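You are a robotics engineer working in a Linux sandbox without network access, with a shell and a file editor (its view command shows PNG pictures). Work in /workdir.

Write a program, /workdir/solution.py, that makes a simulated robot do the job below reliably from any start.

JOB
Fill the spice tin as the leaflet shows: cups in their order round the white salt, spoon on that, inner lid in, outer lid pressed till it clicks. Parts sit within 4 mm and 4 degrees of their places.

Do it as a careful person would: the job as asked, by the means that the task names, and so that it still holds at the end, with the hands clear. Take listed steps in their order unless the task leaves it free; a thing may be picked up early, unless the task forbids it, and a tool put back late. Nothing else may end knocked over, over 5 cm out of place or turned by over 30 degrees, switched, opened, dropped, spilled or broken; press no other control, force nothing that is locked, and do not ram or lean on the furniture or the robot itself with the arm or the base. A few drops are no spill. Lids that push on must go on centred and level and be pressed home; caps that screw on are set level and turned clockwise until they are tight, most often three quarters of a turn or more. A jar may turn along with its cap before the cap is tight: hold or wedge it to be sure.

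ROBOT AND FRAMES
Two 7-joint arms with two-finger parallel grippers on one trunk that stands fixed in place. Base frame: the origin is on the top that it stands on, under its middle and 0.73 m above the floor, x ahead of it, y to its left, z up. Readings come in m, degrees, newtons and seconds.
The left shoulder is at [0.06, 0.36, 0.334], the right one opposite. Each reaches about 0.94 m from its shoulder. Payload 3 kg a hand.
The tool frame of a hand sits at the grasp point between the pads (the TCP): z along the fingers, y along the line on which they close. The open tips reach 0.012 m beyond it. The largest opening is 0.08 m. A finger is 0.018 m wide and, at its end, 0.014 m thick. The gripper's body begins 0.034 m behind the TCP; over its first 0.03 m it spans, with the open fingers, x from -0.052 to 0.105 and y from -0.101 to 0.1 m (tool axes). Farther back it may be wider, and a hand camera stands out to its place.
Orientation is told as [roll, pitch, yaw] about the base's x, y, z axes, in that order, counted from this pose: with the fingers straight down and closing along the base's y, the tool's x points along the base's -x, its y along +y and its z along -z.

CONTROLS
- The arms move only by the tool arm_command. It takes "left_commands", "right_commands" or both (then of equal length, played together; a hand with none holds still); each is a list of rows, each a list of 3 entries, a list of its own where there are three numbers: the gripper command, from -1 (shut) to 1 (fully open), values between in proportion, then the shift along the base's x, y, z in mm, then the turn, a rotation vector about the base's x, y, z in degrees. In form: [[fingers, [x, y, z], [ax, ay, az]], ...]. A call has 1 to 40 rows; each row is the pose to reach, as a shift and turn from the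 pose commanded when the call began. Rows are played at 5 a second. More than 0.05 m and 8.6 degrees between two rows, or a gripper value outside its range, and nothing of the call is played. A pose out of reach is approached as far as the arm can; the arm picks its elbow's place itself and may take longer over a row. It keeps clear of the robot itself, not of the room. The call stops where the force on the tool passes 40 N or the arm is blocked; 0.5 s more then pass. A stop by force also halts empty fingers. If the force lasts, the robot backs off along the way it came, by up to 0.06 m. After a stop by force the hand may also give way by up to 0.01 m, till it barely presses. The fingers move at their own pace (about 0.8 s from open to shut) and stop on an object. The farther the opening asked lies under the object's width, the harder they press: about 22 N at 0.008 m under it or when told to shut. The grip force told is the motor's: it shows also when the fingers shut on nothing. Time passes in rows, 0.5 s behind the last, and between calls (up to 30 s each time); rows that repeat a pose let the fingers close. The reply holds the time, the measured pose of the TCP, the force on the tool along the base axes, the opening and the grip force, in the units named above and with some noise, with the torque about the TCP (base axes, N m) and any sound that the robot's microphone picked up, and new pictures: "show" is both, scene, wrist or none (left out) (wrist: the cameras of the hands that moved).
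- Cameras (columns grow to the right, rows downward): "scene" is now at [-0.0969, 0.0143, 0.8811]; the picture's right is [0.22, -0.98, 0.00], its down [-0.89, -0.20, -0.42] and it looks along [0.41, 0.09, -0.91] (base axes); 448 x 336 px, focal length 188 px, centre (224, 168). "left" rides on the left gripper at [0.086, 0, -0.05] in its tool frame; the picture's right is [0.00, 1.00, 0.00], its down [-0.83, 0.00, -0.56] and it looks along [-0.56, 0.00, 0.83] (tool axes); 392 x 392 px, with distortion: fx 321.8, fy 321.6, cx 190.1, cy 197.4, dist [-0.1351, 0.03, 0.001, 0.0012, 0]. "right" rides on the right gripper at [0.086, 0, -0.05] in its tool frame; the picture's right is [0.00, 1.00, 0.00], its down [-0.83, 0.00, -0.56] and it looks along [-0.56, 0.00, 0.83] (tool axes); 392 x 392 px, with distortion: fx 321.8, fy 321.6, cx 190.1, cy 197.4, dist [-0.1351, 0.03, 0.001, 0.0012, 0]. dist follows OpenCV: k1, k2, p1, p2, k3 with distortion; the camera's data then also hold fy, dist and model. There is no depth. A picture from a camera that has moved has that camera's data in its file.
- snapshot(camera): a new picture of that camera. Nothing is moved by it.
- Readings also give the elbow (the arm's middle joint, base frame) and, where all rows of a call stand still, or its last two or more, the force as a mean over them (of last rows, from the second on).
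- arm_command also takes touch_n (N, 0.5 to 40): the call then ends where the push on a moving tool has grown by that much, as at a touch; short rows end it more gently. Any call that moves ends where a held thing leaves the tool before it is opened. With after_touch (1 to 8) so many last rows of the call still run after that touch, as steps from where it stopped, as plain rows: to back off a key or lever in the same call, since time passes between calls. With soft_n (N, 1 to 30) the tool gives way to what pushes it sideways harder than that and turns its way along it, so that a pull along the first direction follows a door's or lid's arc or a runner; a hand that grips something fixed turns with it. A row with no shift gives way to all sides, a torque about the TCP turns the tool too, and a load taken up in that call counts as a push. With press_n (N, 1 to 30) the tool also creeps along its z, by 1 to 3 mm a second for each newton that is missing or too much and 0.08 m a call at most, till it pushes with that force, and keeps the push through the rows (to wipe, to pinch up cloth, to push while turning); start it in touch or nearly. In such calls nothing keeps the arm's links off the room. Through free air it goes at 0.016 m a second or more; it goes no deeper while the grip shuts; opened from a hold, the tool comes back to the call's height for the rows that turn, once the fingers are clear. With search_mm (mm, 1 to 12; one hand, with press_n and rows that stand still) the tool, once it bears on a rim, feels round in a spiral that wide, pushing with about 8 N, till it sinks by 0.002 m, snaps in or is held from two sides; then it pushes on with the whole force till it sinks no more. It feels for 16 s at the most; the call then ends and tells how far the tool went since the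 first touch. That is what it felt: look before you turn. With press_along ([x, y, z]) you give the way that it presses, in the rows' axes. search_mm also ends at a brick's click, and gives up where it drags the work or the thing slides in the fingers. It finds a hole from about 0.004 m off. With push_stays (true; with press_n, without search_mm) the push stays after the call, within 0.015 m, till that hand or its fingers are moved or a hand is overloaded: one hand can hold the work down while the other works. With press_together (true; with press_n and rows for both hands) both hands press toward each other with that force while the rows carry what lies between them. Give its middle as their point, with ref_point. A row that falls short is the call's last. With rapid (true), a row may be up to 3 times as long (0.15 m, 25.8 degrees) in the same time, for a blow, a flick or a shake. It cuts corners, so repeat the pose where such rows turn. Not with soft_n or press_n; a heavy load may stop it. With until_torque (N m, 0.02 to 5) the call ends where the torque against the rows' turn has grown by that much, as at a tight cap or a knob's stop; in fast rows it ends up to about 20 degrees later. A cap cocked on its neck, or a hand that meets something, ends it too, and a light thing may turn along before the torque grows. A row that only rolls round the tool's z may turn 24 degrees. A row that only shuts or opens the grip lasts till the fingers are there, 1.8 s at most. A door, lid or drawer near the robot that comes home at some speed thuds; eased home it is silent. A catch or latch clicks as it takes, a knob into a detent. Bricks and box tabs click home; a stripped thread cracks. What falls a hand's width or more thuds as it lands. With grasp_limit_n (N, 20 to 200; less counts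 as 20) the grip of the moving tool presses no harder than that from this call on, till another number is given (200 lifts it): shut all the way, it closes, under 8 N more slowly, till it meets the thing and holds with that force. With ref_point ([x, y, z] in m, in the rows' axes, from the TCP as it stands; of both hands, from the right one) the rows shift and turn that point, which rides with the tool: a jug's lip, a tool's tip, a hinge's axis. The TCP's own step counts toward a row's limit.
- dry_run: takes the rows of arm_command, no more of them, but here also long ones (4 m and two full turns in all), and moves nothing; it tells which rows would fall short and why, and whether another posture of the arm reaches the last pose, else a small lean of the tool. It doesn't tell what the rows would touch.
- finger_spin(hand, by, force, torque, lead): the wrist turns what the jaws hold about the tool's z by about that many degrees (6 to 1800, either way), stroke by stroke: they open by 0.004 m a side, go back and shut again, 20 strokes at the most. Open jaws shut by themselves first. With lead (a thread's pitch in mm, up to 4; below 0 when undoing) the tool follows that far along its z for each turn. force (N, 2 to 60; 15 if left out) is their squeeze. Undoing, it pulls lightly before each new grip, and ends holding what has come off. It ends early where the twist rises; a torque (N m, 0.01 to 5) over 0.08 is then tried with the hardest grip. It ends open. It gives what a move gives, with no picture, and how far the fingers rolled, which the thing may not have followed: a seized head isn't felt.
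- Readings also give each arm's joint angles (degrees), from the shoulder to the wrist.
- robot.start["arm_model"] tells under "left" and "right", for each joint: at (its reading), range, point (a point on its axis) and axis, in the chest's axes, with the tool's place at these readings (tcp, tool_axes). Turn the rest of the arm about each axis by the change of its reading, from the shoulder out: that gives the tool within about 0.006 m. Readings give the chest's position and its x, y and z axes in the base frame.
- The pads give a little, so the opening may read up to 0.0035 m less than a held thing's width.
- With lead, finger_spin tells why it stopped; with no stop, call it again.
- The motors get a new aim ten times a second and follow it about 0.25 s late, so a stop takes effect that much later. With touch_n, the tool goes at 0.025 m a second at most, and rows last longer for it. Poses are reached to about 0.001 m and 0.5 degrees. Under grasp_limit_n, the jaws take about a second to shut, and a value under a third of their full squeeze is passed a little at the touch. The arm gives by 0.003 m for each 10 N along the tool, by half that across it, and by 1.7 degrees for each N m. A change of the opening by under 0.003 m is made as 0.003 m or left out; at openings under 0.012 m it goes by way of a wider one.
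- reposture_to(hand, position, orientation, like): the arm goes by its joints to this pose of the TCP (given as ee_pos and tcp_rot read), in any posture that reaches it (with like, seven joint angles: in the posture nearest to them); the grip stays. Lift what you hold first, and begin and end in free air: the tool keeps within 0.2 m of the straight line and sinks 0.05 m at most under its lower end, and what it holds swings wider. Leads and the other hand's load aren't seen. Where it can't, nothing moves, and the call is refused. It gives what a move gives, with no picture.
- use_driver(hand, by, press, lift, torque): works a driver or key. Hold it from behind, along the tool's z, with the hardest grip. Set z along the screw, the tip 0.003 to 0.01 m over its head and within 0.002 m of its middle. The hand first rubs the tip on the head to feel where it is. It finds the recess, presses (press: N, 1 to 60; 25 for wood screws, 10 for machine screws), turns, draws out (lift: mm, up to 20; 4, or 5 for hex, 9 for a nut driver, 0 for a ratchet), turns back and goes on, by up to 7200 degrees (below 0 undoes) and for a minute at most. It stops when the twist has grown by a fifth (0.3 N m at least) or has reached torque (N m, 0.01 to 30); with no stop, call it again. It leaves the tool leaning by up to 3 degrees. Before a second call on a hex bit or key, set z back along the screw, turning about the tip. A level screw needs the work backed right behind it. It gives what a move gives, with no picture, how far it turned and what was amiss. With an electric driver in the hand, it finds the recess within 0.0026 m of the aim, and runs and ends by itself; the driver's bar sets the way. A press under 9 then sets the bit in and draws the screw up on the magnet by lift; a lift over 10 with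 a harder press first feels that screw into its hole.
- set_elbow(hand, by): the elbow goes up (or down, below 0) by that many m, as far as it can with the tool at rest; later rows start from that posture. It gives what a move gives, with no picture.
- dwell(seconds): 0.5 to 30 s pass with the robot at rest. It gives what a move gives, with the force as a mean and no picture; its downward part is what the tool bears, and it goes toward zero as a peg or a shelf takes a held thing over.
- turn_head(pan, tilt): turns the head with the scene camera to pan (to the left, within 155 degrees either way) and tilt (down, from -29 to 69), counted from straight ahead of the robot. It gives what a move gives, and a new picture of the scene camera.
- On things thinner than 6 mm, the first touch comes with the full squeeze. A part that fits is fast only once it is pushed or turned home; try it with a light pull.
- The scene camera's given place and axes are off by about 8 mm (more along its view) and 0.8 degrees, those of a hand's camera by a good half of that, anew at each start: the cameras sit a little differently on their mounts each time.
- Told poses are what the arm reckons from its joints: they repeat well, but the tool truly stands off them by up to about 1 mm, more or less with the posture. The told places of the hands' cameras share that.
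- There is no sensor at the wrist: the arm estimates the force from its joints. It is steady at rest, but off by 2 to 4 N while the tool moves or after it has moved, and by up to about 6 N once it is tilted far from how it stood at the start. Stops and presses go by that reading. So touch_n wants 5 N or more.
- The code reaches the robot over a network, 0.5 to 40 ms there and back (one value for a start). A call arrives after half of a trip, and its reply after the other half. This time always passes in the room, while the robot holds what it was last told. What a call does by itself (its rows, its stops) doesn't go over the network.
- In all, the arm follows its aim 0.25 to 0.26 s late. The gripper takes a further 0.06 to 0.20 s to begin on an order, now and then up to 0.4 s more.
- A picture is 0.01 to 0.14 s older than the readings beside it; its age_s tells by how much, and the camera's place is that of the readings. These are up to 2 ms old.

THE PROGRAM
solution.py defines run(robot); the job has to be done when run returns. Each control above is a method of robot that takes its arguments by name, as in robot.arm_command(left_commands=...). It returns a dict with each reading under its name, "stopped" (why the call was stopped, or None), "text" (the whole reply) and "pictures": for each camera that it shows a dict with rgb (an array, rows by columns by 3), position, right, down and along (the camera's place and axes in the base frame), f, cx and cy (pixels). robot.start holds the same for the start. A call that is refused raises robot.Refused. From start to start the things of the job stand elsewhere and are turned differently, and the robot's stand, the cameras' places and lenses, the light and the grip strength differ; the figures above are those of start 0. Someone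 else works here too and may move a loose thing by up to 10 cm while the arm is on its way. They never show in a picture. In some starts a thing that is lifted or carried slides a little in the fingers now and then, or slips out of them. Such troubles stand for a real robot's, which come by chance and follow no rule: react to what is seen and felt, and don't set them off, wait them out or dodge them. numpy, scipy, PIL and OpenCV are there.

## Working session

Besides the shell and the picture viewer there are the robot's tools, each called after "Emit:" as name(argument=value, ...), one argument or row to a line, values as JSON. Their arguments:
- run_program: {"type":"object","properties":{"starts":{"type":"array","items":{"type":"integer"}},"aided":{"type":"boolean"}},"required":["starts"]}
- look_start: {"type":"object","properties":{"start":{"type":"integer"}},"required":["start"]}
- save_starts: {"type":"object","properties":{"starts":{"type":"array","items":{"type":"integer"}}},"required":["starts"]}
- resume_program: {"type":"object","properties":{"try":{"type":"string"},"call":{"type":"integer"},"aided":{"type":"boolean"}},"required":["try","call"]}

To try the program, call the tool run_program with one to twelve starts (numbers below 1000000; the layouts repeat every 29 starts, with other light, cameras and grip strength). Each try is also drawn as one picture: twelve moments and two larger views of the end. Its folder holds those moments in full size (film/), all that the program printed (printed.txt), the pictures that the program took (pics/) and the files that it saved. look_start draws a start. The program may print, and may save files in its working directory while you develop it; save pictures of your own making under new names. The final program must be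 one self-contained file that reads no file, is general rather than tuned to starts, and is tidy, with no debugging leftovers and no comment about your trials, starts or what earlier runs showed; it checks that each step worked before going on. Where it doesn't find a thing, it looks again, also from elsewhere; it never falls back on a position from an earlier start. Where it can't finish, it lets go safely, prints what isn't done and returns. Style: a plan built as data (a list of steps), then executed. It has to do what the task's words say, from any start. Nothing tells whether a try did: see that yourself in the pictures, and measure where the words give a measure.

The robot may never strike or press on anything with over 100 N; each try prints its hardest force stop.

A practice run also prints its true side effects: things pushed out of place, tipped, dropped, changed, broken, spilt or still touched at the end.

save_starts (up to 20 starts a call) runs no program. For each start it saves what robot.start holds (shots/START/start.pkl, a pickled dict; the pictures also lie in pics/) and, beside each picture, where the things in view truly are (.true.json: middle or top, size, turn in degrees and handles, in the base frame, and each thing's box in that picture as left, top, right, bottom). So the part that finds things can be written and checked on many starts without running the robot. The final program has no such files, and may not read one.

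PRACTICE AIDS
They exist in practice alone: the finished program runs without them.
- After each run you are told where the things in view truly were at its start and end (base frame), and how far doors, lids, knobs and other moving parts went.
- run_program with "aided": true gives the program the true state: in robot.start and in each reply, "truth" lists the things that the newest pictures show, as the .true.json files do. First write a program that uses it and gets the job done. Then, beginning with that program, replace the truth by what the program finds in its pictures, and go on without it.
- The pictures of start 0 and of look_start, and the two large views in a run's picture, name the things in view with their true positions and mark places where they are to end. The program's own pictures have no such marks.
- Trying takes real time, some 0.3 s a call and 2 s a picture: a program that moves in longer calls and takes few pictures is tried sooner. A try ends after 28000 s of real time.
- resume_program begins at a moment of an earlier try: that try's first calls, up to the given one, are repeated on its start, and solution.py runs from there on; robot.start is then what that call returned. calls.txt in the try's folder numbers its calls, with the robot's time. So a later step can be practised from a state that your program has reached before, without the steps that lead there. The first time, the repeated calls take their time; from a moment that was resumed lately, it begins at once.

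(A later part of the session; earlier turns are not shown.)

```bash
cd /workdir && cat src/d_job.py
```

```text
# ---------------------------------------------------------------- the job

Move = namedtuple("Move", "arm grip yaw lean")
Hold = namedtuple("Hold", "part grip origin seen_at")
Step = namedtuple("Step", "stage part grip rough_grip press")


class Job:
    """What is known of the table, and the steps that work on it."""

    def __init__(self, robot):
        self.robot = robot
        self.left, self.right = self.arms = Arm(robot, "left"), Arm(robot, "right")
        self.board = None
        self.tin = Thing("tin", TIN)
        self.cups = [Thing(name, CUP) for name in CUP_BEARINGS]
        self.spoon, self.rest = Thing("spoon", SPOON), Thing("spoon rest", REST)
        self.inner_lid, self.outer_lid = Thing("inner lid", INNER_LID), Thing("outer lid", OUTER_LID)
        self.parts = self.cups + [self.spoon, self.inner_lid, self.outer_lid]
        self.clicked = False

    # Where things belong

    def place_of(self, part):
        place = self.tin.top + (part.shape.seat - TIN.height) * UP
        slot = CUP_BEARINGS.get(part.name)
        return place if slot is None else place + CUP_CIRCLE * heading(slot)

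    def in_tin(self, part):
        return part.top is not None and gap(part.top, self.tin.top) < 0.075

    def in_place(self, part):
        if part.top is None:
            return False
        miss = part.top - self.place_of(part)
        turned = abs(wrap(part.yaw - SPOON_BEARING)) if part is self.spoon else 0
        return np.hypot(*miss[:2]) < 0.003 and abs(miss[2]) < 0.004 and tilt(part.axis) < 4 and turned < 3.5

    def done(self, step):
        return self.in_place(step.part) and (self.clicked or not step.press)

    # Choosing a move

    def park(self, arm):
        if arm is self.left:
            park = Pose([0.3, 0.7, 0.24], 45)
        else:
            park = Pose([0.62, min(-0.36, (0.1 if self.board is None else self.board[1]) - 0.43), 0.29])
        if gap(arm.aim.pos, park.pos) > 0.01:
            arm.travel(park)

    def use(self, arm):
        self.park(self.right if arm is self.left else self.left)
        return arm

    def others(self, part):
        """The things that may be in the way of handling a part."""
        things = self.parts + [self.tin]
        if part is not self.spoon or part.top[2] < BOARD_TOP + SPOON.height + REST.height / 2:
            things.append(self.rest)
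        return [thing for thing in things if thing is not part and thing.top is not None]

    def room(self, poses, tips, part):
        """The least distance to anything but the part from the hand, with these further points, at these poses."""
        points = np.vstack([pose.pos + np.vstack([HAND_POINTS, tips]) @ pose.axes.T for pose in poses])
        lowest = min((pose.pos + HAND_POINTS @ pose.axes.T)[:, 2].min() for pose in poses)
        beyond = points - self.board
        leaflet = np.maximum((beyond[:, 2] - LEAFLET_SLOPE * (beyond[:, 0] - BOARD_HALF[0])) / np.hypot(1, LEAFLET_SLOPE),
                             np.abs(beyond[:, 1]) - LEAFLET_HALF_WIDTH)
        return min([leaflet.min(), 0.008 + lowest - BOARD_TOP] + [thing.distance(points).min() for thing in self.others(part)])

    def moves(self, arm, part, grip, margin):
        """The ways to take a part that keep a margin to other things, the plainest first."""
        found = []
        outward = arm.outward(part.top)
        fingers = NO_POINTS if self.in_tin(part) else finger_points(max(grip.approach, grip.size[1]))
        yaws = outward + np.arange(-90, 91, 15) if grip.yaws is None else part.yaw + np.array(grip.yaws)
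        if part.shape is CUP and 0.025 < gap(part.top, self.tin.top) < 0.075:
            yaws = bearing(part.top - self.tin.top) + np.array([0, 180])
        for yaw in wrap(yaws, outward):
            for lean in grip.leans:
                pose = grasp_pose(part, grip, yaw, lean)
                if not arm.suits(pose):
                    continue
                room = self.room([pose, pose.backed(HOVER / 2), pose.backed(HOVER)], fingers, part)
                if room >= margin:
                    cost = np.linalg.norm(pose.lean) + 0.08 * abs(yaw - outward) - 600 * min(room, 0.02)
                    found.append((cost, Move(arm, grip, yaw, lean)))
        return [move for _, move in sorted(found, key=lambda entry: entry[0])]

    def choose(self, arm, part, grip, margin, goal_for):
        """The first move that the arm can follow from taking the part to setting it down, and that last pose."""
        for move in self.moves(arm, part, grip, margin)[:16]:
            pose = grasp_pose(part, grip, move.yaw, move.lean)
            goal = goal_for(pose)
            if goal is None:
                continue
            self.use(arm).stand_over(part.top)
            stops = (arm.route(arm.aim, pose.backed(HOVER)) + [pose, lifted(pose)]
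                     + arm.route(lifted(pose), goal.shifted(0.05 * UP)) + [goal])
            if arm.can_follow(stops):
                return move, goal
        return None, None

    def tin_goal(self, part, arm, pose):
        """The tool pose that sets a part in its place."""
        place = self.place_of(part)
        outward = arm.outward(place)
        slot = CUP_BEARINGS.get(part.name)
        if part is self.spoon:
            swings = [wrap(SPOON_BEARING - part.yaw + pose.yaw, outward) - pose.yaw]
            place = place + 0.0012 * heading(SPOON_BEARING)
        elif slot is not None:
            swings = sorted(wrap(np.array([slot, slot + 180]), outward) - pose.yaw, key=lambda s: abs(s + pose.yaw - outward))
        else:
            swings = outward - pose.yaw + np.array([0, -40, 40, -80, 80])
        goals = (carried(pose, part, place, swing) for swing in swings)
        return next((goal for goal in goals if arm.suits(goal) and self.room([goal], NO_POINTS, part) > 0), None)

    def free_goal(self, part, grip, margin, arm, pose):
        """The tool pose that sets a part down on the board, where it can be taken from straight above."""
        best, best_score = None, -np.inf
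        others = [thing for thing in self.others(None) if thing is not part]
        for spot in grid(self.board, *(BOARD_HALF - part.span() - 0.02), 0.028).reshape(-1, 3):
            place = at_height(spot, BOARD_TOP + part.shape.height)
            free = min(gap(place, thing.top) - thing.span() for thing in others) - part.span()
            if free < 0.02 or not 0.34 < arm.reach(place) < 0.6 or spot[0] > self.board[0] + 0.1:
                continue
            swings = ([wrap(SPOON_BEARING - part.yaw)] if part is self.spoon
                      else arm.outward(place) - pose.yaw + np.array([0, -45, 45]))
            for swing in swings:
                goal = carried(pose, part, place, swing)
                if arm.suits(goal):
                    room = self.room([goal, goal.backed(HOVER / 2)], finger_points(grip.approach), part)
                    score = min(room, 0.02) + 0.3 * min(free, 0.06) - 0.02 * gap(place, part.top)
                    if room >= margin and score > best_score:
                        best, best_score = goal, score
        return best

    # Taking and setting down

    def take(self, part, move):
        arm, grip = move.arm, move.grip
        if not arm.calibrated:
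            self.calibrate(arm)
            arm.stand_over(part.top)
        arm.width = min(grip.approach, grip.release) if self.in_tin(part) else grip.approach
        arm.travel(grasp_pose(part, grip, move.yaw, move.lean).backed(HOVER))
        self.confirm(part, arm)
        pose = grasp_pose(part, grip, move.yaw, move.lean)
        touched = arm.feel(pose.backed(0.04), 0.005)
        self.confirm_near(part, arm)
        if (touched or arm.feel(pose)) and np.linalg.norm(arm.pose.pos - pose.pos) > 0.003:
            raise Trouble(f"the hand met something on its way to the {part.name}")
        arm.set_jaws(grip.hold)
        arm.held = Hold(part, grip, pose, arm.pose)
        self.check_hold(arm)
        self.note_hold(part, arm)
        arm.move(arm.aim.shifted(0.015 * UP), lifted(pose))
        self.check_hold(arm)

    def check_hold(self, arm):
        """Checks that the part is still in the fingers, and moves it along with them."""
        part, before = arm.held.part, arm.held.seen_at
        if not arm.holds():
            raise Trouble(f"the {part.name} is not in the fingers")
        change = arm.pose.rot @ before.rot.T
        part.top, part.axis = arm.pose.pos + change @ (part.top - before.pos), change @ part.axis
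        part.yaw = bearing(change @ heading(part.yaw))
        arm.held = arm.held._replace(seen_at=arm.pose)

    def carry(self, arm, goal):
        """Carries the held part to a pose, no higher than it has to go."""
        part = arm.held.part
        tips = np.vstack([finger_points(arm.opening), (part.foot() - arm.pose.pos) @ arm.pose.axes])
        for height in np.linspace(0.07, TRAVEL_HEIGHT, 11):
            route = arm.route(arm.aim, goal, height)
            if self.room(arm.path(route[:2], 0.02, 10)[1:], tips, part) > 0.012:
                break
        arm.move(*route)
        self.check_hold(arm)

    def set_down(self, arm, goal):
        """Lowers the held part till it rests; tells whether that is as low as the goal."""
        if not arm.feel(goal.shifted(0.005 * UP)):
            arm.feel(goal.shifted(-0.006 * UP), 0.001)
        self.check_hold(arm)
        return arm.pose.pos[2] < goal.pos[2] + 0.003

    def seat(self, arm, goal):
        """Lowers the held part into its place. Where it lands on a rim, it is tried a little to each side."""
        for nudge in [np.zeros(3)] + [size * heading(60 * k + size * 25000) for size in (0.0012, 0.0024) for k in range(6)]:
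            target = goal.shifted(nudge)
            if nudge.any():
                above = arm.pose.pos[2] + 0.004
                arm.move(arm.aim.at(at_height(arm.aim.pos, above)), target.at(at_height(target.pos, above)))
            if self.set_down(arm, target):
                return
        raise Trouble(f"the {arm.held.part.name} does not go down into its place")

    def press_home(self, arm, goal):
        """Sets the held lid on its rim and presses it down till it clicks."""
        snaps = arm.snaps
        if not arm.feel(goal.shifted(0.012 * UP)):
            arm.feel(goal, 0.001)
        for force in (12, 20, 30):
            arm.play([arm.aim] * 10, press_n=force, press_along=[0, 0, -1])
            self.check_hold(arm)
            self.clicked = arm.snaps > snaps
            if self.clicked:
                return
        raise Trouble("the outer lid did not click")

    def let_go(self, arm):
        arm.set_jaws(arm.held.grip.release)
        arm.held = None
        clear = arm.aim.shifted(0.012 * UP)
        arm.move(clear, clear.backed(HOVER - 0.012))

    def set_out(self, arm, step, margin):
        """Moves a part to a free spot on the board; tells whether there was a way to."""
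        part, grip = step.part, step.rough_grip
        move, goal = self.choose(arm, part, grip, margin, lambda pose: self.free_goal(part, grip, margin, arm, pose))
        if move is None:
            return False
        pose = grasp_pose(part, grip, move.yaw, move.lean)
        place = goal.pos + goal.rot @ pose.rot.T @ (part.top - pose.pos)
        self.take(part, move)
        self.carry(arm, goal.shifted(0.03 * UP))
        self.see_held(part, arm)
        self.set_down(arm, goal)
        self.let_go(arm)
        part.top, part.axis = place, UP
        self.see_again(part, arm)
        return True

    def put_in(self, arm, step):
        """Takes a part and sets it in its place; tells whether there was a way to."""
        part = step.part
        move, goal = self.choose(arm, part, step.grip, 0.002, lambda pose: self.tin_goal(part, arm, pose))
        if move is None:
            return False
        self.take(part, move)
        self.carry(arm, goal.shifted((self.tin.top[2] + 0.016 + part.shape.height - self.place_of(part)[2]) * UP))
        self.see_held(part, arm)
        self.confirm(self.tin, arm)
        goal = self.tin_goal(part, arm, arm.pose)
        if goal is None:
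            raise Trouble(f"the {part.name} lies askew in the fingers")
        arm.move(goal.at(at_height(goal.pos, arm.aim.pos[2])))
        (self.press_home if step.press else self.seat)(arm, goal)
        self.let_go(arm)
        self.see_again(part, arm)
        if not self.in_place(part):
            raise Trouble(f"the {part.name} does not sit in its place")
        return True

    def advance(self, steps):
        """Works on the first step that has a clear way: with the left arm and with ample room, if that can be.

        A part that leans or can't be taken from above where it is goes to a free spot first.
        """
        for arm in self.arms:
            for margin in (0.012, 0.003):
                for step in steps:
                    level = tilt(step.part.axis) < 4
                    if level and self.put_in(arm, step):
                        return
                    if (not level or step.rough_grip is not step.grip) and self.set_out(arm, step, margin):
                        self.put_in(arm, step)
                        return
        raise Trouble("there is no clear way to the " + steps[0].part.name)

    def make_safe(self):
        """Puts back what is still held and takes the hands up."""
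        for arm in self.arms:
            if arm.holds():
                origin = arm.held.origin
                try:
                    if gap(arm.pose.pos, origin.pos) > 0.01:
                        arm.move(*arm.route(arm.aim, lifted(origin)), origin.shifted(0.015 * UP))
                except Trouble as trouble:
                    print("Setting down where it is:", trouble)
                if arm.holds():
                    arm.feel(arm.aim.at(at_height(arm.aim.pos, 0.012)))
            if arm.held:
                self.let_go(arm)
            elif arm.aim.pos[2] < 0.12:
                arm.move(arm.aim.backed(HOVER))


def build_plan(job):
    """The steps in their order. Within a stage, a step that has no clear way waits for the others."""
    return [Step(1, cup, INSIDE_CUP, ROUND_CUP, False) for cup in job.cups] + [
        Step(2, job.spoon, SPOON_HANDLE, SPOON_ENDS, False),
        Step(3, job.inner_lid, INNER_KNOB, INNER_KNOB, False),
        Step(4, job.outer_lid, OUTER_KNOB, OUTER_KNOB, True)]


def run(robot):
    job = Job(robot)
    plan = build_plan(job)
    job.prepare()
    troubles = 0
    for stage in sorted({step.stage for step in plan}):
        while troubles < 4:
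            steps = [step for step in plan if step.stage == stage and not job.done(step)]
            if not steps:
                job.inspect_tin()
                break
            try:
                job.advance(steps)
            except Trouble as trouble:
                print("Trouble:", trouble)
                troubles += 1
                job.make_safe()
                job.survey()
    for arm in job.arms:
        job.park(arm)
    print("Not done:", [step.part.name for step in plan if not job.done(step)])
```

```bash
cd /workdir && cat src/b_vision.py aided.py spy.py
```

```text
# ---------------------------------------------------------------- seeing

class View:
    """A picture, balanced on the board's colour, with the geometry of its camera."""

    def __init__(self, picture, arm=None):
        self.arm = arm
        self.told_pos = np.array(picture["position"], float)
        self.told_axes = np.array([picture[key] for key in ("right", "down", "along")], float).T
        self.focal = np.array([picture["f"], picture.get("fy", picture["f"])])
        self.middle = np.array([picture["cx"], picture["cy"]])
        self.dist = np.array(picture.get("dist", np.zeros(5)), float)
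        rgb = cv2.GaussianBlur(picture["rgb"].astype(np.float32), (0, 0), 0.6)
        red, green, blue = np.moveaxis(rgb, -1, 0)
        self.teal = (green > 1.22 * red + 2) & (blue > 1.08 * red) & (blue < 1.35 * green)
        self.rgb = rgb * (TEAL / np.median(rgb[self.teal], axis=0)) if self.teal.mean() > 0.02 else rgb
        self.clear = np.ones(rgb.shape[:2], np.uint8)
        if arm:
            self.hide_fingers(arm)

    def hide_fingers(self, arm):
        for side in (-1, 1):
            for inner, outer, low, high in ((-0.004, 0.019, 0.016, -0.014), (0.002, 0.034, -0.008, -0.036)):
                corners = [(x, side * (arm.opening / 2 + y), z)
                           for x in (-0.013, 0.013) for y in (inner, outer) for z in (low, high)]
                pixels = self.pixels(arm.pose.pos + corners @ arm.pose.axes.T)
                cv2.fillConvexPoly(self.clear, cv2.convexHull(np.clip(pixels, -500, 900).astype(np.int32)), 0)

    def frame(self, mount=None):
        """The camera's place and axes, corrected for how it sits on its mount."""
        if mount is None:
            mount = self.arm.mount if self.arm else np.zeros(6)
        return self.told_pos + self.told_axes @ mount[:3], self.told_axes @ turn(mount[3:])

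    def rays(self, points):
        pos, axes = self.frame()
        local = (points - pos) @ axes
        return local / np.maximum(local[..., 2:], 1e-3)

    def pixels(self, points):
        flat = np.clip(self.rays(points)[..., :2], -1.6, 1.6)
        x, y = flat[..., 0], flat[..., 1]
        k1, k2, p1, p2, k3 = self.dist
        r2 = x * x + y * y
        radial = 1 + r2 * (k1 + r2 * (k2 + r2 * k3))
        bent = (x * radial + 2 * p1 * x * y + p2 * (r2 + 2 * x * x), y * radial + p1 * (r2 + 2 * y * y) + 2 * p2 * x * y)
        return np.stack(bent, -1) * self.focal + self.middle - 0.5

    def sample(self, points, image=None):
        """The picture's values at a two-dimensional array of points, and which of the points are in sight."""
        pixels = self.pixels(points).astype(np.float32)
        image = self.rgb if image is None else image
        return (cv2.remap(image.astype(np.float32), pixels, None, cv2.INTER_LINEAR),
                cv2.remap(self.clear, pixels, None, cv2.INTER_NEAREST) > 0)

    def grain(self, point):
        """The length that one pixel covers at a point."""
        return np.linalg.norm(point - self.told_pos) / self.focal[0]


def spokes(axis, count):
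    angles = np.linspace(0, 2 * np.pi, count, endpoint=False)
    return np.stack([np.cos(angles), np.sin(angles), 0 * angles], -1) @ turn(lean_of(axis)).T


def grid(centre, half_x, half_y, step):
    xs, ys = np.meshgrid(np.arange(-half_x, half_x + 1e-9, step), np.arange(-half_y, half_y + 1e-9, step), indexing="ij")
    return centre + np.stack([xs, ys, 0 * xs], -1)


def tint(rgb):
    """Colour without brightness."""
    return (rgb + 3) / (rgb.sum(-1, keepdims=True) + 9)


def ring_scores(view, centres, axis, radius, margin):
    """How much each centre looks like the middle of a ring that is of one tint inside and different outside."""
    directions = spokes(axis, 24)
    scores = []
    for part in np.array_split(centres.reshape(-1, 1, 3), centres.size // 30000 + 1):
        inside, seen = view.sample(part + (radius - margin) * directions)
        outside, seen_too = view.sample(part + (radius + margin) * directions)
        seen &= seen_too
        count = np.maximum(seen.sum(1), 17)
        step = np.abs(np.log((inside + 8) / (outside + 8))).max(-1)
        tints = tint(inside)
        usual = (tints * seen[..., None]).sum(1, keepdims=True) / np.maximum(seen.sum(1), 1)[:, None, None]
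        alike = np.clip(1.3 - np.linalg.norm(tints - usual, axis=-1) / 0.08, 0, 1)
        foreign = np.clip(np.linalg.norm(tints - tint(TEAL), axis=-1) / 0.05 - 0.4, 0, 1)
        scores.append((np.tanh(step / 0.3) * alike * foreign * seen).sum(1) / count)
    return np.concatenate(scores).reshape(centres.shape[:-1])


def trace_ring(view, centre, axis, radius, width):
    """Camera rays to the outermost clear edge within a band round a circle."""
    directions = spokes(axis, 120)
    pitch = view.grain(centre) / 4
    offsets = np.arange(-width - 4 * pitch, width + 4 * pitch, pitch)
    colours, seen = view.sample(centre + directions[:, None] * (radius + offsets)[:, None])
    slope = np.linalg.norm(gaussian_filter1d(colours, 1.5, axis=1, order=1, mode="nearest"), axis=-1) * 4
    points = []
    for direction, profile in zip(directions[seen.all(1)], slope[seen.all(1)]):
        middle = profile[1:-1]
        peaks = np.flatnonzero((middle > profile[:-2]) & (middle >= profile[2:]) & (middle > max(4, 0.3 * profile.max())))
        if len(peaks):
            before, peak, after = profile[peaks[-1]:peaks[-1] + 3]
            offset = offsets[peaks[-1] + 1] + pitch * 0.5 * (before - after) / (before - 2 * peak + after)
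            points.append(centre + direction * (radius + offset))
    return view.rays(np.reshape(points, (-1, 3)))


def ring_misses(view, rays, centre, axis, radius, mount=None):
    """How far, in pixels, each ray passes outside a circle."""
    pos, axes = view.frame(mount)
    rays = rays @ axes.T
    hits = pos + rays * ((centre - pos) @ axis / (rays @ axis))[:, None] - centre
    length = np.linalg.norm(hits, axis=1)
    tangent = np.cross(axis, hits) / length[:, None]
    across = np.cross(tangent, rays)
    foreshortening = np.abs((across * hits).sum(1)) / length / np.linalg.norm(across, axis=1)
    return (length - radius) * foreshortening / view.grain(centre)


def fit_ring(views, centre, axis, radius, free=False, width=0.004):
    """Fits a circle to a rim: its centre, its axis and the share of the rim that lies on it.

    Unless it is free, the circle keeps its height and axis.
    """
    for band in (width, width * 0.7, 0.0015, 0.0012):
        traces = [(view, trace_ring(view, centre, axis, radius, max(band, 1.5 * view.grain(centre)))) for view in views]
        if sum(len(rays) for _, rays in traces) < 20:
            return centre, axis, 0.0

        def circle(v):
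            if free:
                return centre + 0.001 * np.array([v[0], v[1], v[3]]), turn([v[4], v[5], 0]) @ axis, radius + 0.001 * v[2]
            return centre + 0.001 * np.array([v[0], v[1], 0]), axis, radius + 0.001 * v[2]

        def misses(v):
            return np.concatenate([ring_misses(view, rays, *circle(v)) for view, rays in traces] + [3 * v[2:3], 0.1 * v[3:]])

        best = least_squares(misses, np.zeros(6 if free else 3), loss="cauchy", f_scale=0.6, diff_step=None)
        centre, axis, _ = circle(best.x)
    return centre, axis, float((np.abs(best.fun[:-4 if free else -1]) < 0.9).sum() / (120 * len(views)))


def calibrate(views, centre, radius):
    """Solves for the camera's seat on its mount from several views of the tin's rim."""
    traces = []
    for view in views:
        found = search_ring(view, centre, radius, 0.03)
        middle, axis, share = fit_ring([view], found, UP, radius, free=True, width=0.006)
        if share > 0.45:
            traces.append((view, trace_ring(view, middle, axis, radius, 0.0015)))
    if len(traces) < 4:
        return None, np.inf

    def unpack(v):
        return v[:6] * [0.001, 0.001, 0.001, 1, 1, 1], centre + 0.001 * np.array([v[6], v[7], 0]), radius + 0.001 * v[8]

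    def misses(v):
        mount, middle, size = unpack(v)
        return np.concatenate([ring_misses(view, rays, middle, UP, size, mount) for view, rays in traces]
                              + [v[:3] / 3, v[3:6] / 0.3, v[8:] * 10])

    best = least_squares(misses, least_squares(misses, np.zeros(9)).x, loss="cauchy", f_scale=0.8)
    return unpack(best.x)[0], float(np.median(np.abs(best.fun))), best.x


def search_ring(view, centre, radius, span):
    centres = grid(centre, span, span, 0.002)
    return centres.reshape(-1, 3)[ring_scores(view, centres, UP, radius, 0.0025).argmax()]


# ---- practice only
import pickle
exec(SPY)
D=[];TRUTH={}
NAMES={'tin':'spice tin','spoon':'spice spoon','inner lid':'inner lid','outer lid':'glass-topped lid','spoon rest':'spoon rest'}
def note(*a): open('log.txt','a').write(' '.join(str(x) for x in a)+'\n')
def snap(job,a,tag,name=None):
    r=a.robot.snapshot(camera=a.name)
    TRUTH.update({t['name']:t for t in r['truth']})
    D.append(dict(tag=tag,name=name,hand=a.name,pic=r['pictures'][a.name],pos=a.pose.pos,yaw=a.pose.yaw,lean=a.pose.lean,opening=a.opening,truth=dict(TRUTH),n=a.robot.n,seen=[t['name'] for t in r['truth']]))
def tell(job,th):
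    t=TRUTH.get(NAMES.get(th.name,th.name+' cup'))
    if not t: return
    c=np.array(t['centre']);th.axis=UP
    if t['tilt']>3:
        d=c-job.board
        th.axis=turn(lean_towards(180 if c[0]<0.175 else 90*np.sign(d[1]),t['tilt']))@UP
    th.top=c+th.axis*th.shape.height/2
    th.yaw=t['yaw']+180
class Aided(Job):
    def prepare(s):
        TRUTH.update({t['name']:t for t in s.robot.start['truth']})
        for a in s.arms: s.park(a)
        r=s.robot.snapshot(camera='scene');TRUTH.update({t['name']:t for t in r['truth']});s.scene=r['pictures']['scene'];SC.append(s.scene)
        s.board=at_height(TRUTH['teal styling board']['centre'],0) if 'teal styling board' in TRUTH else at_height(TRUTH['inner lid']['centre'],0)+[-0.092,0.192,0]
        s.survey()
        s.calibrate(s.left)
    def calibrate(s,a):
        s.use(a);c=s.tin.top;az=a.outward(c);a.width=0.08;a.stand_over(c);a.calibrated=True
        for dy,back,lean,off in((-70,0.10,0,0.0),(-35,0.17,10,0.02),(0,0.07,25,0),(0,0.17,10,-0.03),(35,0.13,20,-0.03),(70,0.12,0,0.02)):
            p=Pose(c+off*heading(az+dy+90),az+dy,lean_towards(az+dy,lean)).backed(back)
            if a.can_follow(a.route(a.aim,p)): a.travel(p);snap(s,a,'calib')
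            else: note('no calib',a.name,dy,back,lean)
    def survey(s):
        a=s.use(s.left);a.width=0.08;y=s.board[1]
        for p in [Pose([0.40,y+dy,0.29],0,lean_towards(0,40)) for dy in (0.40,0.27,0.14,0.01)]+[Pose([0.41,y-0.05,0.29],-70),Pose([0.29,y-0.07,0.29],-95)]:
            if a.can_follow(a.route(a.aim,p)): a.travel(p);snap(s,a,'survey')
            else: note('no survey',p.pos)
        for th in s.parts+[s.tin,s.rest]: tell(s,th)
    def inspect_tin(s):
        a=s.right if gap(s.left.aim.pos,[0.3,0.7])<0.02 else s.left;c=s.tin.top;az=a.outward(c);a.width=0.08
        for dy in (0,-45,45):
            p=Pose(c+[0,0,0.11]+0.035*heading(az+dy),az+dy,lean_towards(az+dy,34))
            if a.suits(p) and s.room([p],finger_points(0.08),None)>0.01 and a.can_follow(a.route(a.aim,p)): a.travel(p);snap(s,a,'top');break
        else: note('no top')
    def diff(s,tag,th,a):
        old=th.top;oa=th.axis;snap(s,a,tag,th.name);tell(s,th)
        note(a.robot.n,tag,th.name,a.name,(1000*(th.top-old)).round(1),'tilt',round(tilt(th.axis)),'yaw',round(th.yaw) if th is s.spoon else '', 'miss',(1000*(th.top-s.place_of(th))).round(1) if tag=='again' and s.in_tin(th) else '')
        return np.linalg.norm(th.top-old),old,oa
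    def confirm(s,th,a):
        if s.diff('confirm',th,a)[0]>0.01: raise Trouble(th.name+' moved')
    def confirm_near(s,th,a):
        if s.diff('near',th,a)[0]>0.005: raise Trouble(th.name+' moved')
    def note_hold(s,th,a): s.diff('hold',th,a)
    def see_held(s,th,a):
        d,old,oa=s.diff('held',th,a);big=tilt(th.axis)>3;th.axis=oa
        if d<0.002 or big: th.top=old
    def see_again(s,th,a): s.diff('again',th,a);tell(s,s.tin)
    def take(s,part,move):
        note('TAKE',part.name,move.arm.name,'yaw',round(move.yaw),'lean',move.lean,'hold',move.grip.size);Job.take(s,part,move)
Job0=Job;run0=run;SC=[]
Aided.take0=Job0.take
def _take(s,part,move):
    note('TAKE',part.name,move.arm.name,'yaw',round(move.yaw),'lean',move.lean,'hold',move.grip.size);Job0.take(s,part,move)
Aided.take=_take
Job=Aided
def run(robot):
    try: run0(Spy(robot))
    finally: pickle.dump(dict(start=SC[0] if SC else None,D=D),open('data.pkl','wb'))
class Spy:
    def __init__(s,r): s.r=r;s.start=r.start;s.Refused=r.Refused;s.n=0;s.f=open('spy.txt','w')
    def __getattr__(s,k):
        def g(**a):
            o=getattr(s.r,k)(**a);s.n+=1
            std=('time','left_','right_','chest','head pan','right joints','left joints','stops so far')
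            hands=[h for h in('left','right') if h+'_commands' in a or a.get('camera')==h]
            h=hands[0] if hands else 'left'
            s.f.write(f"{s.n} {k} {h} { {x:y for x,y in a.items() if 'commands' not in x} } t={o.get('time')} {o.get(h+'_ee_pos')} {o.get(h+'_tcp_rot')} o={o.get(h+'_opening')} F={o.get(h+'_force')} E={o.get(h+'_elbow')} J={o.get(h+'_joint angles')} "+' | '.join(l for l in o['text'].split('\n') if not l.startswith(std))[:400]+'\n');s.f.flush()
            return o
        return g
```

```bash
cd /workdir && cat sp.sh lg.sh dev.py ed.py t5.py off.py; ./lg.sh runs/026_start44 runs/026_start46 runs/026_start41; head -40 runs/026_start40/log.txt; cat runs/026_start40/printed.txt | head
```

```text
#!/bin/bash
sed -n "$2,$3p" runs/$1/spy.txt | grep -v -E 'snapshot' | sed 's/ E=.*\] J=[^]]*\]//; s/arm_command //; s/; the commanded pose is now the measured one//; s/t=None None None o=None F=None E=None J=None//' | cut -c1-${4:-230}
#!/bin/bash
for d in "$@"; do echo "== $d"; grep -v -E '(confirm|near|under|hold|held) .*\[ ?-?[01]\.[0-9 ] +-?[01]\.[0-9 ] +-?[01]\.[0-9 ]?\]|\[0\. 0\. 0\.\]|\[ ?-?[01]\. +-?[01]\. +-?[01]\.\] tilt [0-9]+ yaw [-0-9]* miss $' $d/log.txt | sed 's/ hold (.*//; s/yaw  //; s/tilt 0 //; s/miss $//' | tr '\n' ';' ; echo; done
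import pickle;exec(open('src/0_head.py').read());exec(open('src/a_motion.py').read());exec(open('src/b_vision.py').read())
from dv import sheet
np.set_printoptions(precision=2,suppress=True,linewidth=160)
class FA:
    def __init__(s): s.mount=np.zeros(6)
def load(f):
    X=pickle.load(open(f,'rb'));A={'left':FA(),'right':FA()}
    for d in X['D']:
        a=A[d['hand']];a.pose=Pose(d['pos'],d['yaw'],d['lean']);a.opening=d['opening'];d['view']=View(d['pic'],a)
    return X,A
def draw(v,c,ax,r,im=None):
    im=np.clip(v.rgb,0,255).astype('u1').copy() if im is None else im
    for p in v.pixels(c+r*spokes(ax,40)): cv2.circle(im,tuple((p*16).astype(int)),8,(255,0,255),-1,cv2.LINE_AA,4)
    return im
def sub(f,a,b):
    s=open(f).read();assert a in s,a;open(f,'w').write(s.replace(a,b))
from dev import *
import sys
ims=[];tags=[]
X,A=load(sys.argv[1]+'/data.pkl');tag=sys.argv[2].split(',');lo,hi=(int(sys.argv[3]),int(sys.argv[4])) if len(sys.argv)>3 else (0,9999)
for d in X['D']:
    if d['tag'] in tag and lo<=d['n']<=hi: ims.append(d['pic']['rgb']*1.2);tags.append(f"{d['n']} {d['tag']} {d['name']}")
sheet(ims,int(sys.argv[5]) if len(sys.argv)>5 else 3,'/tmp/m.png',1.0,tags)
import pickle,sys,time
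for f in ('0_head','a_motion','b_vision','c_plan','d_job'): exec(open(f'src/{f}.py').read())
np.set_printoptions(precision=3,suppress=True,linewidth=160)
NAMES={'tin':'spice tin','spoon':'spice spoon','inner lid':'inner lid','outer lid':'glass-topped lid','spoon rest':'spoon rest'}
class R:
    start=pickle.load(open('shots/0/start.pkl','rb'))
def job_from(T):
    job=Job(R());job.board=at_height(T['teal styling board']['centre'],0)
    for th in job.parts+[job.tin,job.rest]:
        t=T.get(NAMES.get(th.name,th.name+' cup'))
        if not t: continue
        c=np.array(t['centre']);th.axis=UP
        if t['tilt']>3:
            d=c-job.board
            th.axis=turn(lean_towards(180 if c[0]<0.175 else 90*np.sign(d[1]),t['tilt']))@UP
        th.top=c+th.axis*th.shape.height/2;th.yaw=t['yaw']+180
    return job
if __name__=='__main__':
  for r,name in(('022_start6','fennel'),('022_start8','turmeric')):
    job=job_from(pickle.load(open(f'runs/{r}/data.pkl','rb'))['D'][-1]['truth']);arm=job.left
    p=[c for c in job.cups if c.name==name][0];print(p.top,p.axis,arm.outward(p.top),arm.reach(p.top))
    for dy in range(-90,91,15):
        yaw=arm.outward(p.top)+dy;o=[]
        for lean in list(ROUND_CUP.leans[7:])+[68,74]:
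            pose=grasp_pose(p,ROUND_CUP,yaw,lean)
            if arm.suits(pose): o.append((lean,round(1000*job.room([pose,pose.backed(HOVER/2),pose.backed(HOVER)],0.072,p)),job.free_goal(p,ROUND_CUP,0.003,arm,pose) is not None))
        print(round(yaw),o)
== runs/026_start44
TAKE salt left yaw -53 lean 50;TAKE salt left yaw 2 lean 0;TAKE turmeric left yaw -2 lean 22;
== runs/026_start46
TAKE turmeric left yaw -37 lean 11;TAKE turmeric left yaw 4 lean 0;78 again turmeric left [-0.4  0.2  0. ] miss [-0.5  0.   0. ];TAKE chilli left yaw -75 lean 0;97 again chilli left [-0.1  0.6 -0. ] miss [0.2 0.9 0. ];TAKE fennel left yaw -22 lean 31;
== runs/026_start41
TAKE salt left yaw -25 lean 0;62 again salt left [-0.1  0.2 -0.1] miss [-1. -1.  0.];TAKE turmeric left yaw -27 lean 0;81 again turmeric left [ 0.5 -0.3  0. ] miss [0.5 0.  0. ];TAKE nigella left yaw -30 lean 0;100 again nigella left [-0.  -0.8  0.1] miss [ 0.7 -1.1  0. ];TAKE chilli left yaw -54 lean 0;119 again chilli left [-0.3  0.6  0.1] miss [-0.8  0.9  0. ];TAKE fennel left yaw -66 lean 0;138 again fennel left [-0.3  0.4 -0.2] miss [0.5 0.  0. ];TAKE rock salt left yaw -84 lean 22;TAKE rock salt left yaw -22 lean 0;175 again rock salt left [-0.5 -0.4  0.1] miss [-0.8 -0.9  0. ];TAKE cumin left yaw -63 lean 22;TAKE cumin left yaw -66 lean 0;212 again cumin left [ 0.3 -0.4 -0.1] miss [ 0.7 -0.9  0. ];TAKE spoon left yaw 0 lean 20;TAKE spoon left yaw -90 lean 0;245 held spoon left [-0.1 -0.2 -2.8] tilt 4 yaw 90 ;285 again spoon left [ 1.6 -0.2 -2.8] yaw 91 miss [ 2. -1.  0.];TAKE inner lid left yaw -61 lean 0;306 again inner lid left [ 0.3  0.1 -0.2] miss [1.  0.  0.5];
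TAKE salt left yaw 15 lean 0 hold (0.017, 0.021)
46 confirm salt left [0. 0. 0.] tilt 0 yaw  miss 
48 near salt left [0. 0. 0.] tilt 0 yaw  miss 
51 hold salt left [0. 0. 0.] tilt 0 yaw  miss 
54 held salt left [-0.6  0.  -0.2] tilt 0 yaw  miss 
55 confirm tin left [0. 0. 0.] tilt 0 yaw  miss 
61 again salt left [-0.7  0.1 -0. ] tilt 0 yaw  miss [-1.  0.  0.]
TAKE turmeric left yaw 8 lean 0 hold (0.017, 0.021)
66 confirm turmeric left [0. 0. 0.] tilt 0 yaw  miss 
68 near turmeric left [0. 0. 0.] tilt 0 yaw  miss 
71 hold turmeric left [0. 0. 0.] tilt 0 yaw  miss 
74 held turmeric left [0.8 0.1 0.1] tilt 0 yaw  miss 
75 confirm tin left [0. 0. 0.] tilt 0 yaw  miss 
81 again turmeric left [0.1 0.8 0.1] tilt 0 yaw  miss [0.5 1.  0. ]
TAKE nigella left yaw -2 lean 0 hold (0.017, 0.021)
86 confirm nigella left [0. 0. 0.] tilt 0 yaw  miss 
88 near nigella left [0. 0. 0.] tilt 0 yaw  miss 
91 hold nigella left [ 0. -1.  0.] tilt 0 yaw  miss 
94 held nigella left [ 0.   1.1 -0.2] tilt 0 yaw  miss 
95 confirm tin left [0. 0. 0.] tilt 0 yaw  miss 
101 again nigella left [-0.1  0.7  0. ] tilt 0 yaw  miss [-0.2 -0.1  0. ]
TAKE chilli left yaw -10 lean 0 hold (0.017, 0.021)
105 confirm chilli left [0. 0. 0.] tilt 0 yaw  miss 
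107 near chilli left [0. 0. 0.] tilt 0 yaw  miss 
110 hold chilli left [0. 1. 0.] tilt 0 yaw  miss 
113 held chilli left [-1.  -0.2 -0.1] tilt 0 yaw  miss 
114 confirm tin left [0. 0. 0.] tilt 0 yaw  miss 
120 again chilli left [-1.4  0.9  0.1] tilt 0 yaw  miss [-1.7  0.9  0. ]
TAKE fennel left yaw -22 lean 0 hold (0.017, 0.021)
125 confirm fennel left [0. 0. 0.] tilt 0 yaw  miss 
127 near fennel left [0. 0. 0.] tilt 0 yaw  miss 
130 hold fennel left [0. 0. 0.] tilt 0 yaw  miss 
133 held fennel left [-0.4 -0.2 -0.4] tilt 0 yaw  miss 
134 confirm tin left [0. 0. 0.] tilt 0 yaw  miss 
140 again fennel left [ 0.2 -0.9 -0.2] tilt 0 yaw  miss [ 0.5 -1.   0. ]
TAKE rock salt left yaw -42 lean 38 hold (0.048, 0.058)
144 confirm rock salt left [0. 0. 0.] tilt 0 yaw  miss 
146 near rock salt left [0. 0. 0.] tilt 0 yaw  miss 
149 hold rock salt left [0. 0. 0.] tilt 0 yaw  miss 
152 held rock salt left [ 0.3 -0.5  0.4] tilt 0 yaw  miss 
Not done: []
```

```bash
cd /workdir && ./lg.sh runs/026_start40 | cut -c1-2500; grep -c TAKE runs/026_start40/log.txt; grep TAKE runs/026_start40/log.txt | uniq -c | tail -20; ./sp.sh 026_start40 150 215 200
```

```text
== runs/026_start40
TAKE salt left yaw 15 lean 0;61 again salt left [-0.7  0.1 -0. ] miss [-1.  0.  0.];TAKE turmeric left yaw 8 lean 0;81 again turmeric left [0.1 0.8 0.1] miss [0.5 1.  0. ];TAKE nigella left yaw -2 lean 0;101 again nigella left [-0.1  0.7  0. ] miss [-0.2 -0.1  0. ];TAKE chilli left yaw -10 lean 0;120 again chilli left [-1.4  0.9  0.1] miss [-1.7  0.9  0. ];TAKE fennel left yaw -22 lean 0;140 again fennel left [ 0.2 -0.9 -0.2] miss [ 0.5 -1.   0. ];TAKE rock salt left yaw -42 lean 38;TAKE rock salt left yaw 19 lean 0;176 again rock salt left [-0.7 -0.8 -0.2] miss [-0.7 -0.9  0. ];TAKE cumin left yaw 59 lean 56;TAKE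 cumin left yaw 12 lean 0;213 again cumin left [ 0.2 -0.7 -0.1] miss [ 0.8 -0.9  0. ];TAKE spoon left yaw 2 lean 27;TAKE spoon left yaw 0 lean 0;TAKE spoon left yaw 0 lean 0;TAKE spoon left yaw 0 lean 0;TAKE spoon left yaw 0 lean 0;TAKE spoon left yaw 0 lean 0;TAKE spoon left yaw 0 lean 0;TAKE spoon left yaw 0 lean 0;TAKE spoon left yaw 0 lean 0;TAKE spoon left yaw 0 lean 0;TAKE spoon left yaw 0 lean 0;TAKE spoon left yaw 0 lean 0;TAKE spoon left yaw 0 lean 0;TAKE spoon left yaw 0 lean 0;TAKE spoon left yaw 0 lean 0;TAKE spoon left yaw 0 lean 0;TAKE spoon left yaw 0 lean 0;TAKE spoon left yaw 0 lean 0;TAKE spoon left yaw 0 lean 0;TAKE spoon left yaw 0 lean 0;TAKE spoon left yaw 0 lean 0;TAKE spoon left yaw 0 lean 0;TAKE spoon left yaw 0 lean 0;TAKE spoon left yaw 0 lean 0;TAKE spoon left yaw 0 lean 0;TAKE spoon left yaw 0 lean 0;TAKE spoon left yaw 0 lean 0;TAKE spoon left yaw 0 lean 0;TAKE spoon left yaw 0 lean 0;TAKE spoon left yaw 0 lean 0;TAKE spoon left yaw 0 lean 0;TAKE spoon left yaw 0 lean 0;TAKE spoon left yaw 0 lean 0;TAKE spoon left yaw 0 lean 0;TAKE spoon left yaw 0 lean 0;TAKE spoon left yaw 0 lean 0;TAKE spoon left yaw 0 lean 0;TAKE spoon left yaw 0 lean 0;TAKE spoon left yaw 0 lean 0;TAKE spoon left yaw 0 lean 0;TAKE spoon left yaw 0 lean 0;TAKE spoon left yaw 0 lean 0;TAKE spoon left yaw 0 lean 0;TAKE spoon left yaw 0 lean 0;TAKE spoon left yaw 0 lean 0;TAKE spoon left yaw 0 lean 0;TAKE spoon left yaw 0 lean 0;TAKE spoon left yaw 0 lean 0;TAKE spoon left yaw 0 lean 0;TAKE spoon left yaw 0 lean 0;TAKE spoon left yaw 0 lean 0;TAKE spoon left yaw 0 lean 0;TAKE spoon left yaw 0 lean 0;TAKE spoon left yaw 0 lean 0;TAKE spoon left yaw 0 lean 0;TAKE spoon left yaw 0 lean 0;TAKE spoon left yaw 0 lean 0;TAKE spoon left yaw 0 lean 0;TAKE spoon left yaw 0 lean 0;TAKE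 spoon left yaw 0 lean 0;TAKE spoon left yaw 0 lean 0;TAKE spoon left yaw 0 l
134
      1 TAKE salt left yaw 15 lean 0 hold (0.017, 0.021)
      1 TAKE turmeric left yaw 8 lean 0 hold (0.017, 0.021)
      1 TAKE nigella left yaw -2 lean 0 hold (0.017, 0.021)
      1 TAKE chilli left yaw -10 lean 0 hold (0.017, 0.021)
      1 TAKE fennel left yaw -22 lean 0 hold (0.017, 0.021)
      1 TAKE rock salt left yaw -42 lean 38 hold (0.048, 0.058)
      1 TAKE rock salt left yaw 19 lean 0 hold (0.017, 0.021)
      1 TAKE cumin left yaw 59 lean 56 hold (0.048, 0.058)
      1 TAKE cumin left yaw 12 lean 0 hold (0.017, 0.021)
      1 TAKE spoon left yaw 2 lean 27 hold (0.038, 0.047)
     80 TAKE spoon left yaw 0 lean 0 hold (0.038, 0.047)
      1 TAKE spoon left yaw -1 lean 0 hold (0.038, 0.047)
     40 TAKE spoon left yaw 0 lean 0 hold (0.038, 0.047)
      1 TAKE spoon left yaw -87 lean 0 hold (0.004, 0.0095)
      1 TAKE inner lid left yaw -50 lean 0 hold (0.017, 0.025)
      1 TAKE outer lid left yaw -73 lean 0 hold (0.025, 0.035)
150 left {} t=235.3 [0.1954, 0.2399, 0.1034] [0.1, 38.0, -41.5] o=0.053 F=[-1.0, 2.2, -2.4] 
151 left {} t=240.9 [0.3979, 0.2929, 0.0788] [0.0, 38.0, 33.8] o=0.053 F=[-0.9, 0.3, 0.0] 
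153 left {'touch_n': 6} t=244.1 [0.3979, 0.2924, 0.0538] [0.1, 38.0, 33.8] o=0.053 F=[-0.3, -0.4, 0.1] 
154 left {'touch_n': 6} t=246.3 [0.3978, 0.2931, 0.0494] [0.1, 38.0, 33.8] o=0.053 F=[0.7, -0.4, 0.5] stopped in row 9 (left hand): the force on the tool changed by as much as was asked; the commanded
155 left {} t=247.7 [0.3977, 0.2931, 0.0494] [0.1, 38.0, 33.8] o=0.068 F=[0.6, -0.5, 0.2] 
156 left {} t=249.0 [0.4354, 0.3181, 0.1198] [0.1, 37.9, 33.8] o=0.068 F=[-1.8, 0.0, -2.7] 
158 left {} t=253.0 [0.3979, 0.2938, 0.1999] [0.3, 0.1, -10.9] o=0.068 F=[-1.7, 0.9, -0.8] 
159 dry_run left {}  every row is in reach
160 left {} t=255.7 [0.3979, 0.2936, 0.1349] [0.1, 0.3, 19.0] o=0.0 F=[-0.5, -0.2, 1.5] 
162 left {'touch_n': 6} t=258.3 [0.3983, 0.2938, 0.0902] [0.1, 0.3, 18.9] o=0.0 F=[-1.5, 2.0, 0.6] 
164 left {'touch_n': 6} t=263.1 [0.3984, 0.294, 0.0506] [0.1, 0.3, 18.9] o=0.0 F=[-1.1, 1.4, -0.6] 
165 left {} t=264.4 [0.3984, 0.294, 0.0506] [0.1, 0.3, 18.9] o=0.019 F=[-1.0, 1.3, -0.4] 
167 left {} t=265.8 [0.3977, 0.2938, 0.1098] [0.1, 0.2, 18.9] o=0.019 F=[0.2, 1.0, -1.5] 
168 left {} t=269.5 [0.3155, 0.1534, 0.1364] [0.2, 0.1, -59.9] o=0.019 F=[-0.7, 1.0, -1.7] 
171 left {} t=270.3 [0.3156, 0.1523, 0.1362] [0.1, 0.2, -59.8] o=0.019 F=[-1.4, 0.8, -1.7] 
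172 left {'touch_n': 6} t=278.6 [0.3158, 0.1524, 0.059] [0.1, 0.2, -59.8] o=0.0194 F=[0.7, 0.9, 1.0] 
173 left {'touch_n': 6} t=280.9 [0.316, 0.1524, 0.0548] [0.2, 0.2, -59.8] o=0.0194 F=[0.2, -0.1, 1.8] stopped in row 9 (left hand): the force on the tool changed by as much as was asked; the commanded
174 left {} t=282.3 [0.316, 0.1524, 0.0547] [0.2, 0.2, -59.8] o=0.0112 F=[0.0, -0.5, 0.7] 
175 left {} t=283.6 [0.3156, 0.1526, 0.1396] [0.3, 0.1, -59.8] o=0.0112 F=[-0.7, 1.1, -0.9] 
177 left {} t=287.9 [0.3478, 0.5211, 0.1998] [0.0, 0.1, 29.2] o=0.0112 F=[0.5, -0.9, 0.0] 
178 reposture_to left {'hand': 'left', 'position': [0.34803141248981995, 0.5211312057314501, 0.2], 'orientation': [0, 0, np.float64(29.247253097866643)], 'like': [np.float64(-29.247253097866643), -28.
179 dry_run left {}  every row is in reach
180 left {} t=295.0 [0.207, 0.4819, 0.0954] [0.3, 56.3, 59.7] o=0.0721 F=[0.0, 1.0, 1.5] 
182 left {'touch_n': 6} t=297.6 [0.1877, 0.4505, 0.0706] [0.4, 56.2, 59.7] o=0.0721 F=[0.7, 0.2, -0.7] 
184 left {'touch_n': 6} t=302.3 [0.171, 0.422, 0.048] [0.4, 56.2, 59.7] o=0.0721 F=[0.3, 0.4, 1.4] 
185 left {} t=303.9 [0.1711, 0.4221, 0.048] [0.4, 56.2, 59.7] o=0.053 F=[0.4, 0.4, 1.8] 
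187 left {} t=305.0 [0.184, 0.4433, 0.0952] [0.4, 56.2, 59.7] o=0.053 F=[-0.6, -1.9, -0.4] 
188 left {} t=309.2 [0.3984, 0.433, 0.0781] [0.4, 56.2, 12.6] o=0.053 F=[0.9, 2.1, -0.9] 
190 left {'touch_n': 6} t=312.3 [0.3978, 0.4329, 0.0528] [0.4, 56.2, 12.8] o=0.053 F=[-0.1, 1.4, 0.9] 
191 left {'touch_n': 6} t=314.6 [0.398, 0.4328, 0.0481] [0.4, 56.2, 12.8] o=0.053 F=[-0.4, 1.2, 2.1] stopped in row 9 (left hand): the force on the tool changed by as much as was asked; the commanded 
192 left {} t=316.0 [0.3979, 0.4328, 0.048] [0.4, 56.2, 12.8] o=0.0683 F=[-0.4, 1.2, 1.7] 
193 left {} t=317.3 [0.4572, 0.4453, 0.1011] [0.3, 56.1, 12.7] o=0.0683 F=[0.1, 0.3, -1.2] 
195 left {} t=320.7 [0.3985, 0.4332, 0.1999] [0.0, 0.0, 12.1] o=0.0683 F=[1.2, -0.4, -0.7] 
196 dry_run left {}  every row is in reach
197 left {} t=322.9 [0.3978, 0.4331, 0.135] [0.0, 0.1, 12.1] o=0.0 F=[-1.4, 0.6, 1.4] 
199 left {'touch_n': 6} t=325.4 [0.3982, 0.4328, 0.0902] [0.0, 0.0, 12.2] o=0.0 F=[-1.0, -0.6, 3.0] 
201 left {'touch_n': 6} t=330.2 [0.3983, 0.4334, 0.0509] [0.0, 0.0, 12.2] o=0.0 F=[-0.7, 1.4, 1.5] 
202 left {} t=331.5 [0.3983, 0.4334, 0.0508] [0.1, 0.0, 12.2] o=0.019 F=[-0.7, 1.6, 1.2] 
204 left {} t=332.9 [0.3978, 0.4329, 0.1107] [0.0, 0.0, 12.1] o=0.019 F=[-0.7, 0.4, -1.1] 
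205 left {} t=338.4 [0.3725, 0.1543, 0.1364] [0.5, 0.0, -120.5] o=0.0194 F=[-0.9, 2.7, -1.7] 
208 left {} t=339.2 [0.3728, 0.1534, 0.1361] [0.5, 0.0, -120.4] o=0.0194 F=[-0.9, 2.7, -0.2] 
209 left {'touch_n': 6} t=347.6 [0.3724, 0.1539, 0.0602] [0.5, 0.0, -120.4] o=0.0194 F=[-0.4, -0.5, -0.6] 
210 left {'touch_n': 6} t=349.6 [0.3729, 0.1532, 0.0549] [0.5, 0.0, -120.4] o=0.0194 F=[-0.7, 0.0, 1.8] stopped in row 8 (left hand): the force on the tool changed by as much as was asked; the command
211 left {} t=351.0 [0.3728, 0.1532, 0.0549] [0.5, 0.0, -120.4] o=0.0112 F=[-0.4, -0.1, 1.3] 
212 left {} t=352.3 [0.3719, 0.1541, 0.1394] [0.5, 0.0, -120.4] o=0.0112 F=[-2.3, 1.0, -0.5] 
214 dry_run left {}  every row is in reach
215 left {} t=357.3 [0.3696, 0.0818, 0.1917] [0.0, 34.1, -41.7] o=0.0799 F=[-1.9, 5.0, -0.7] 
```

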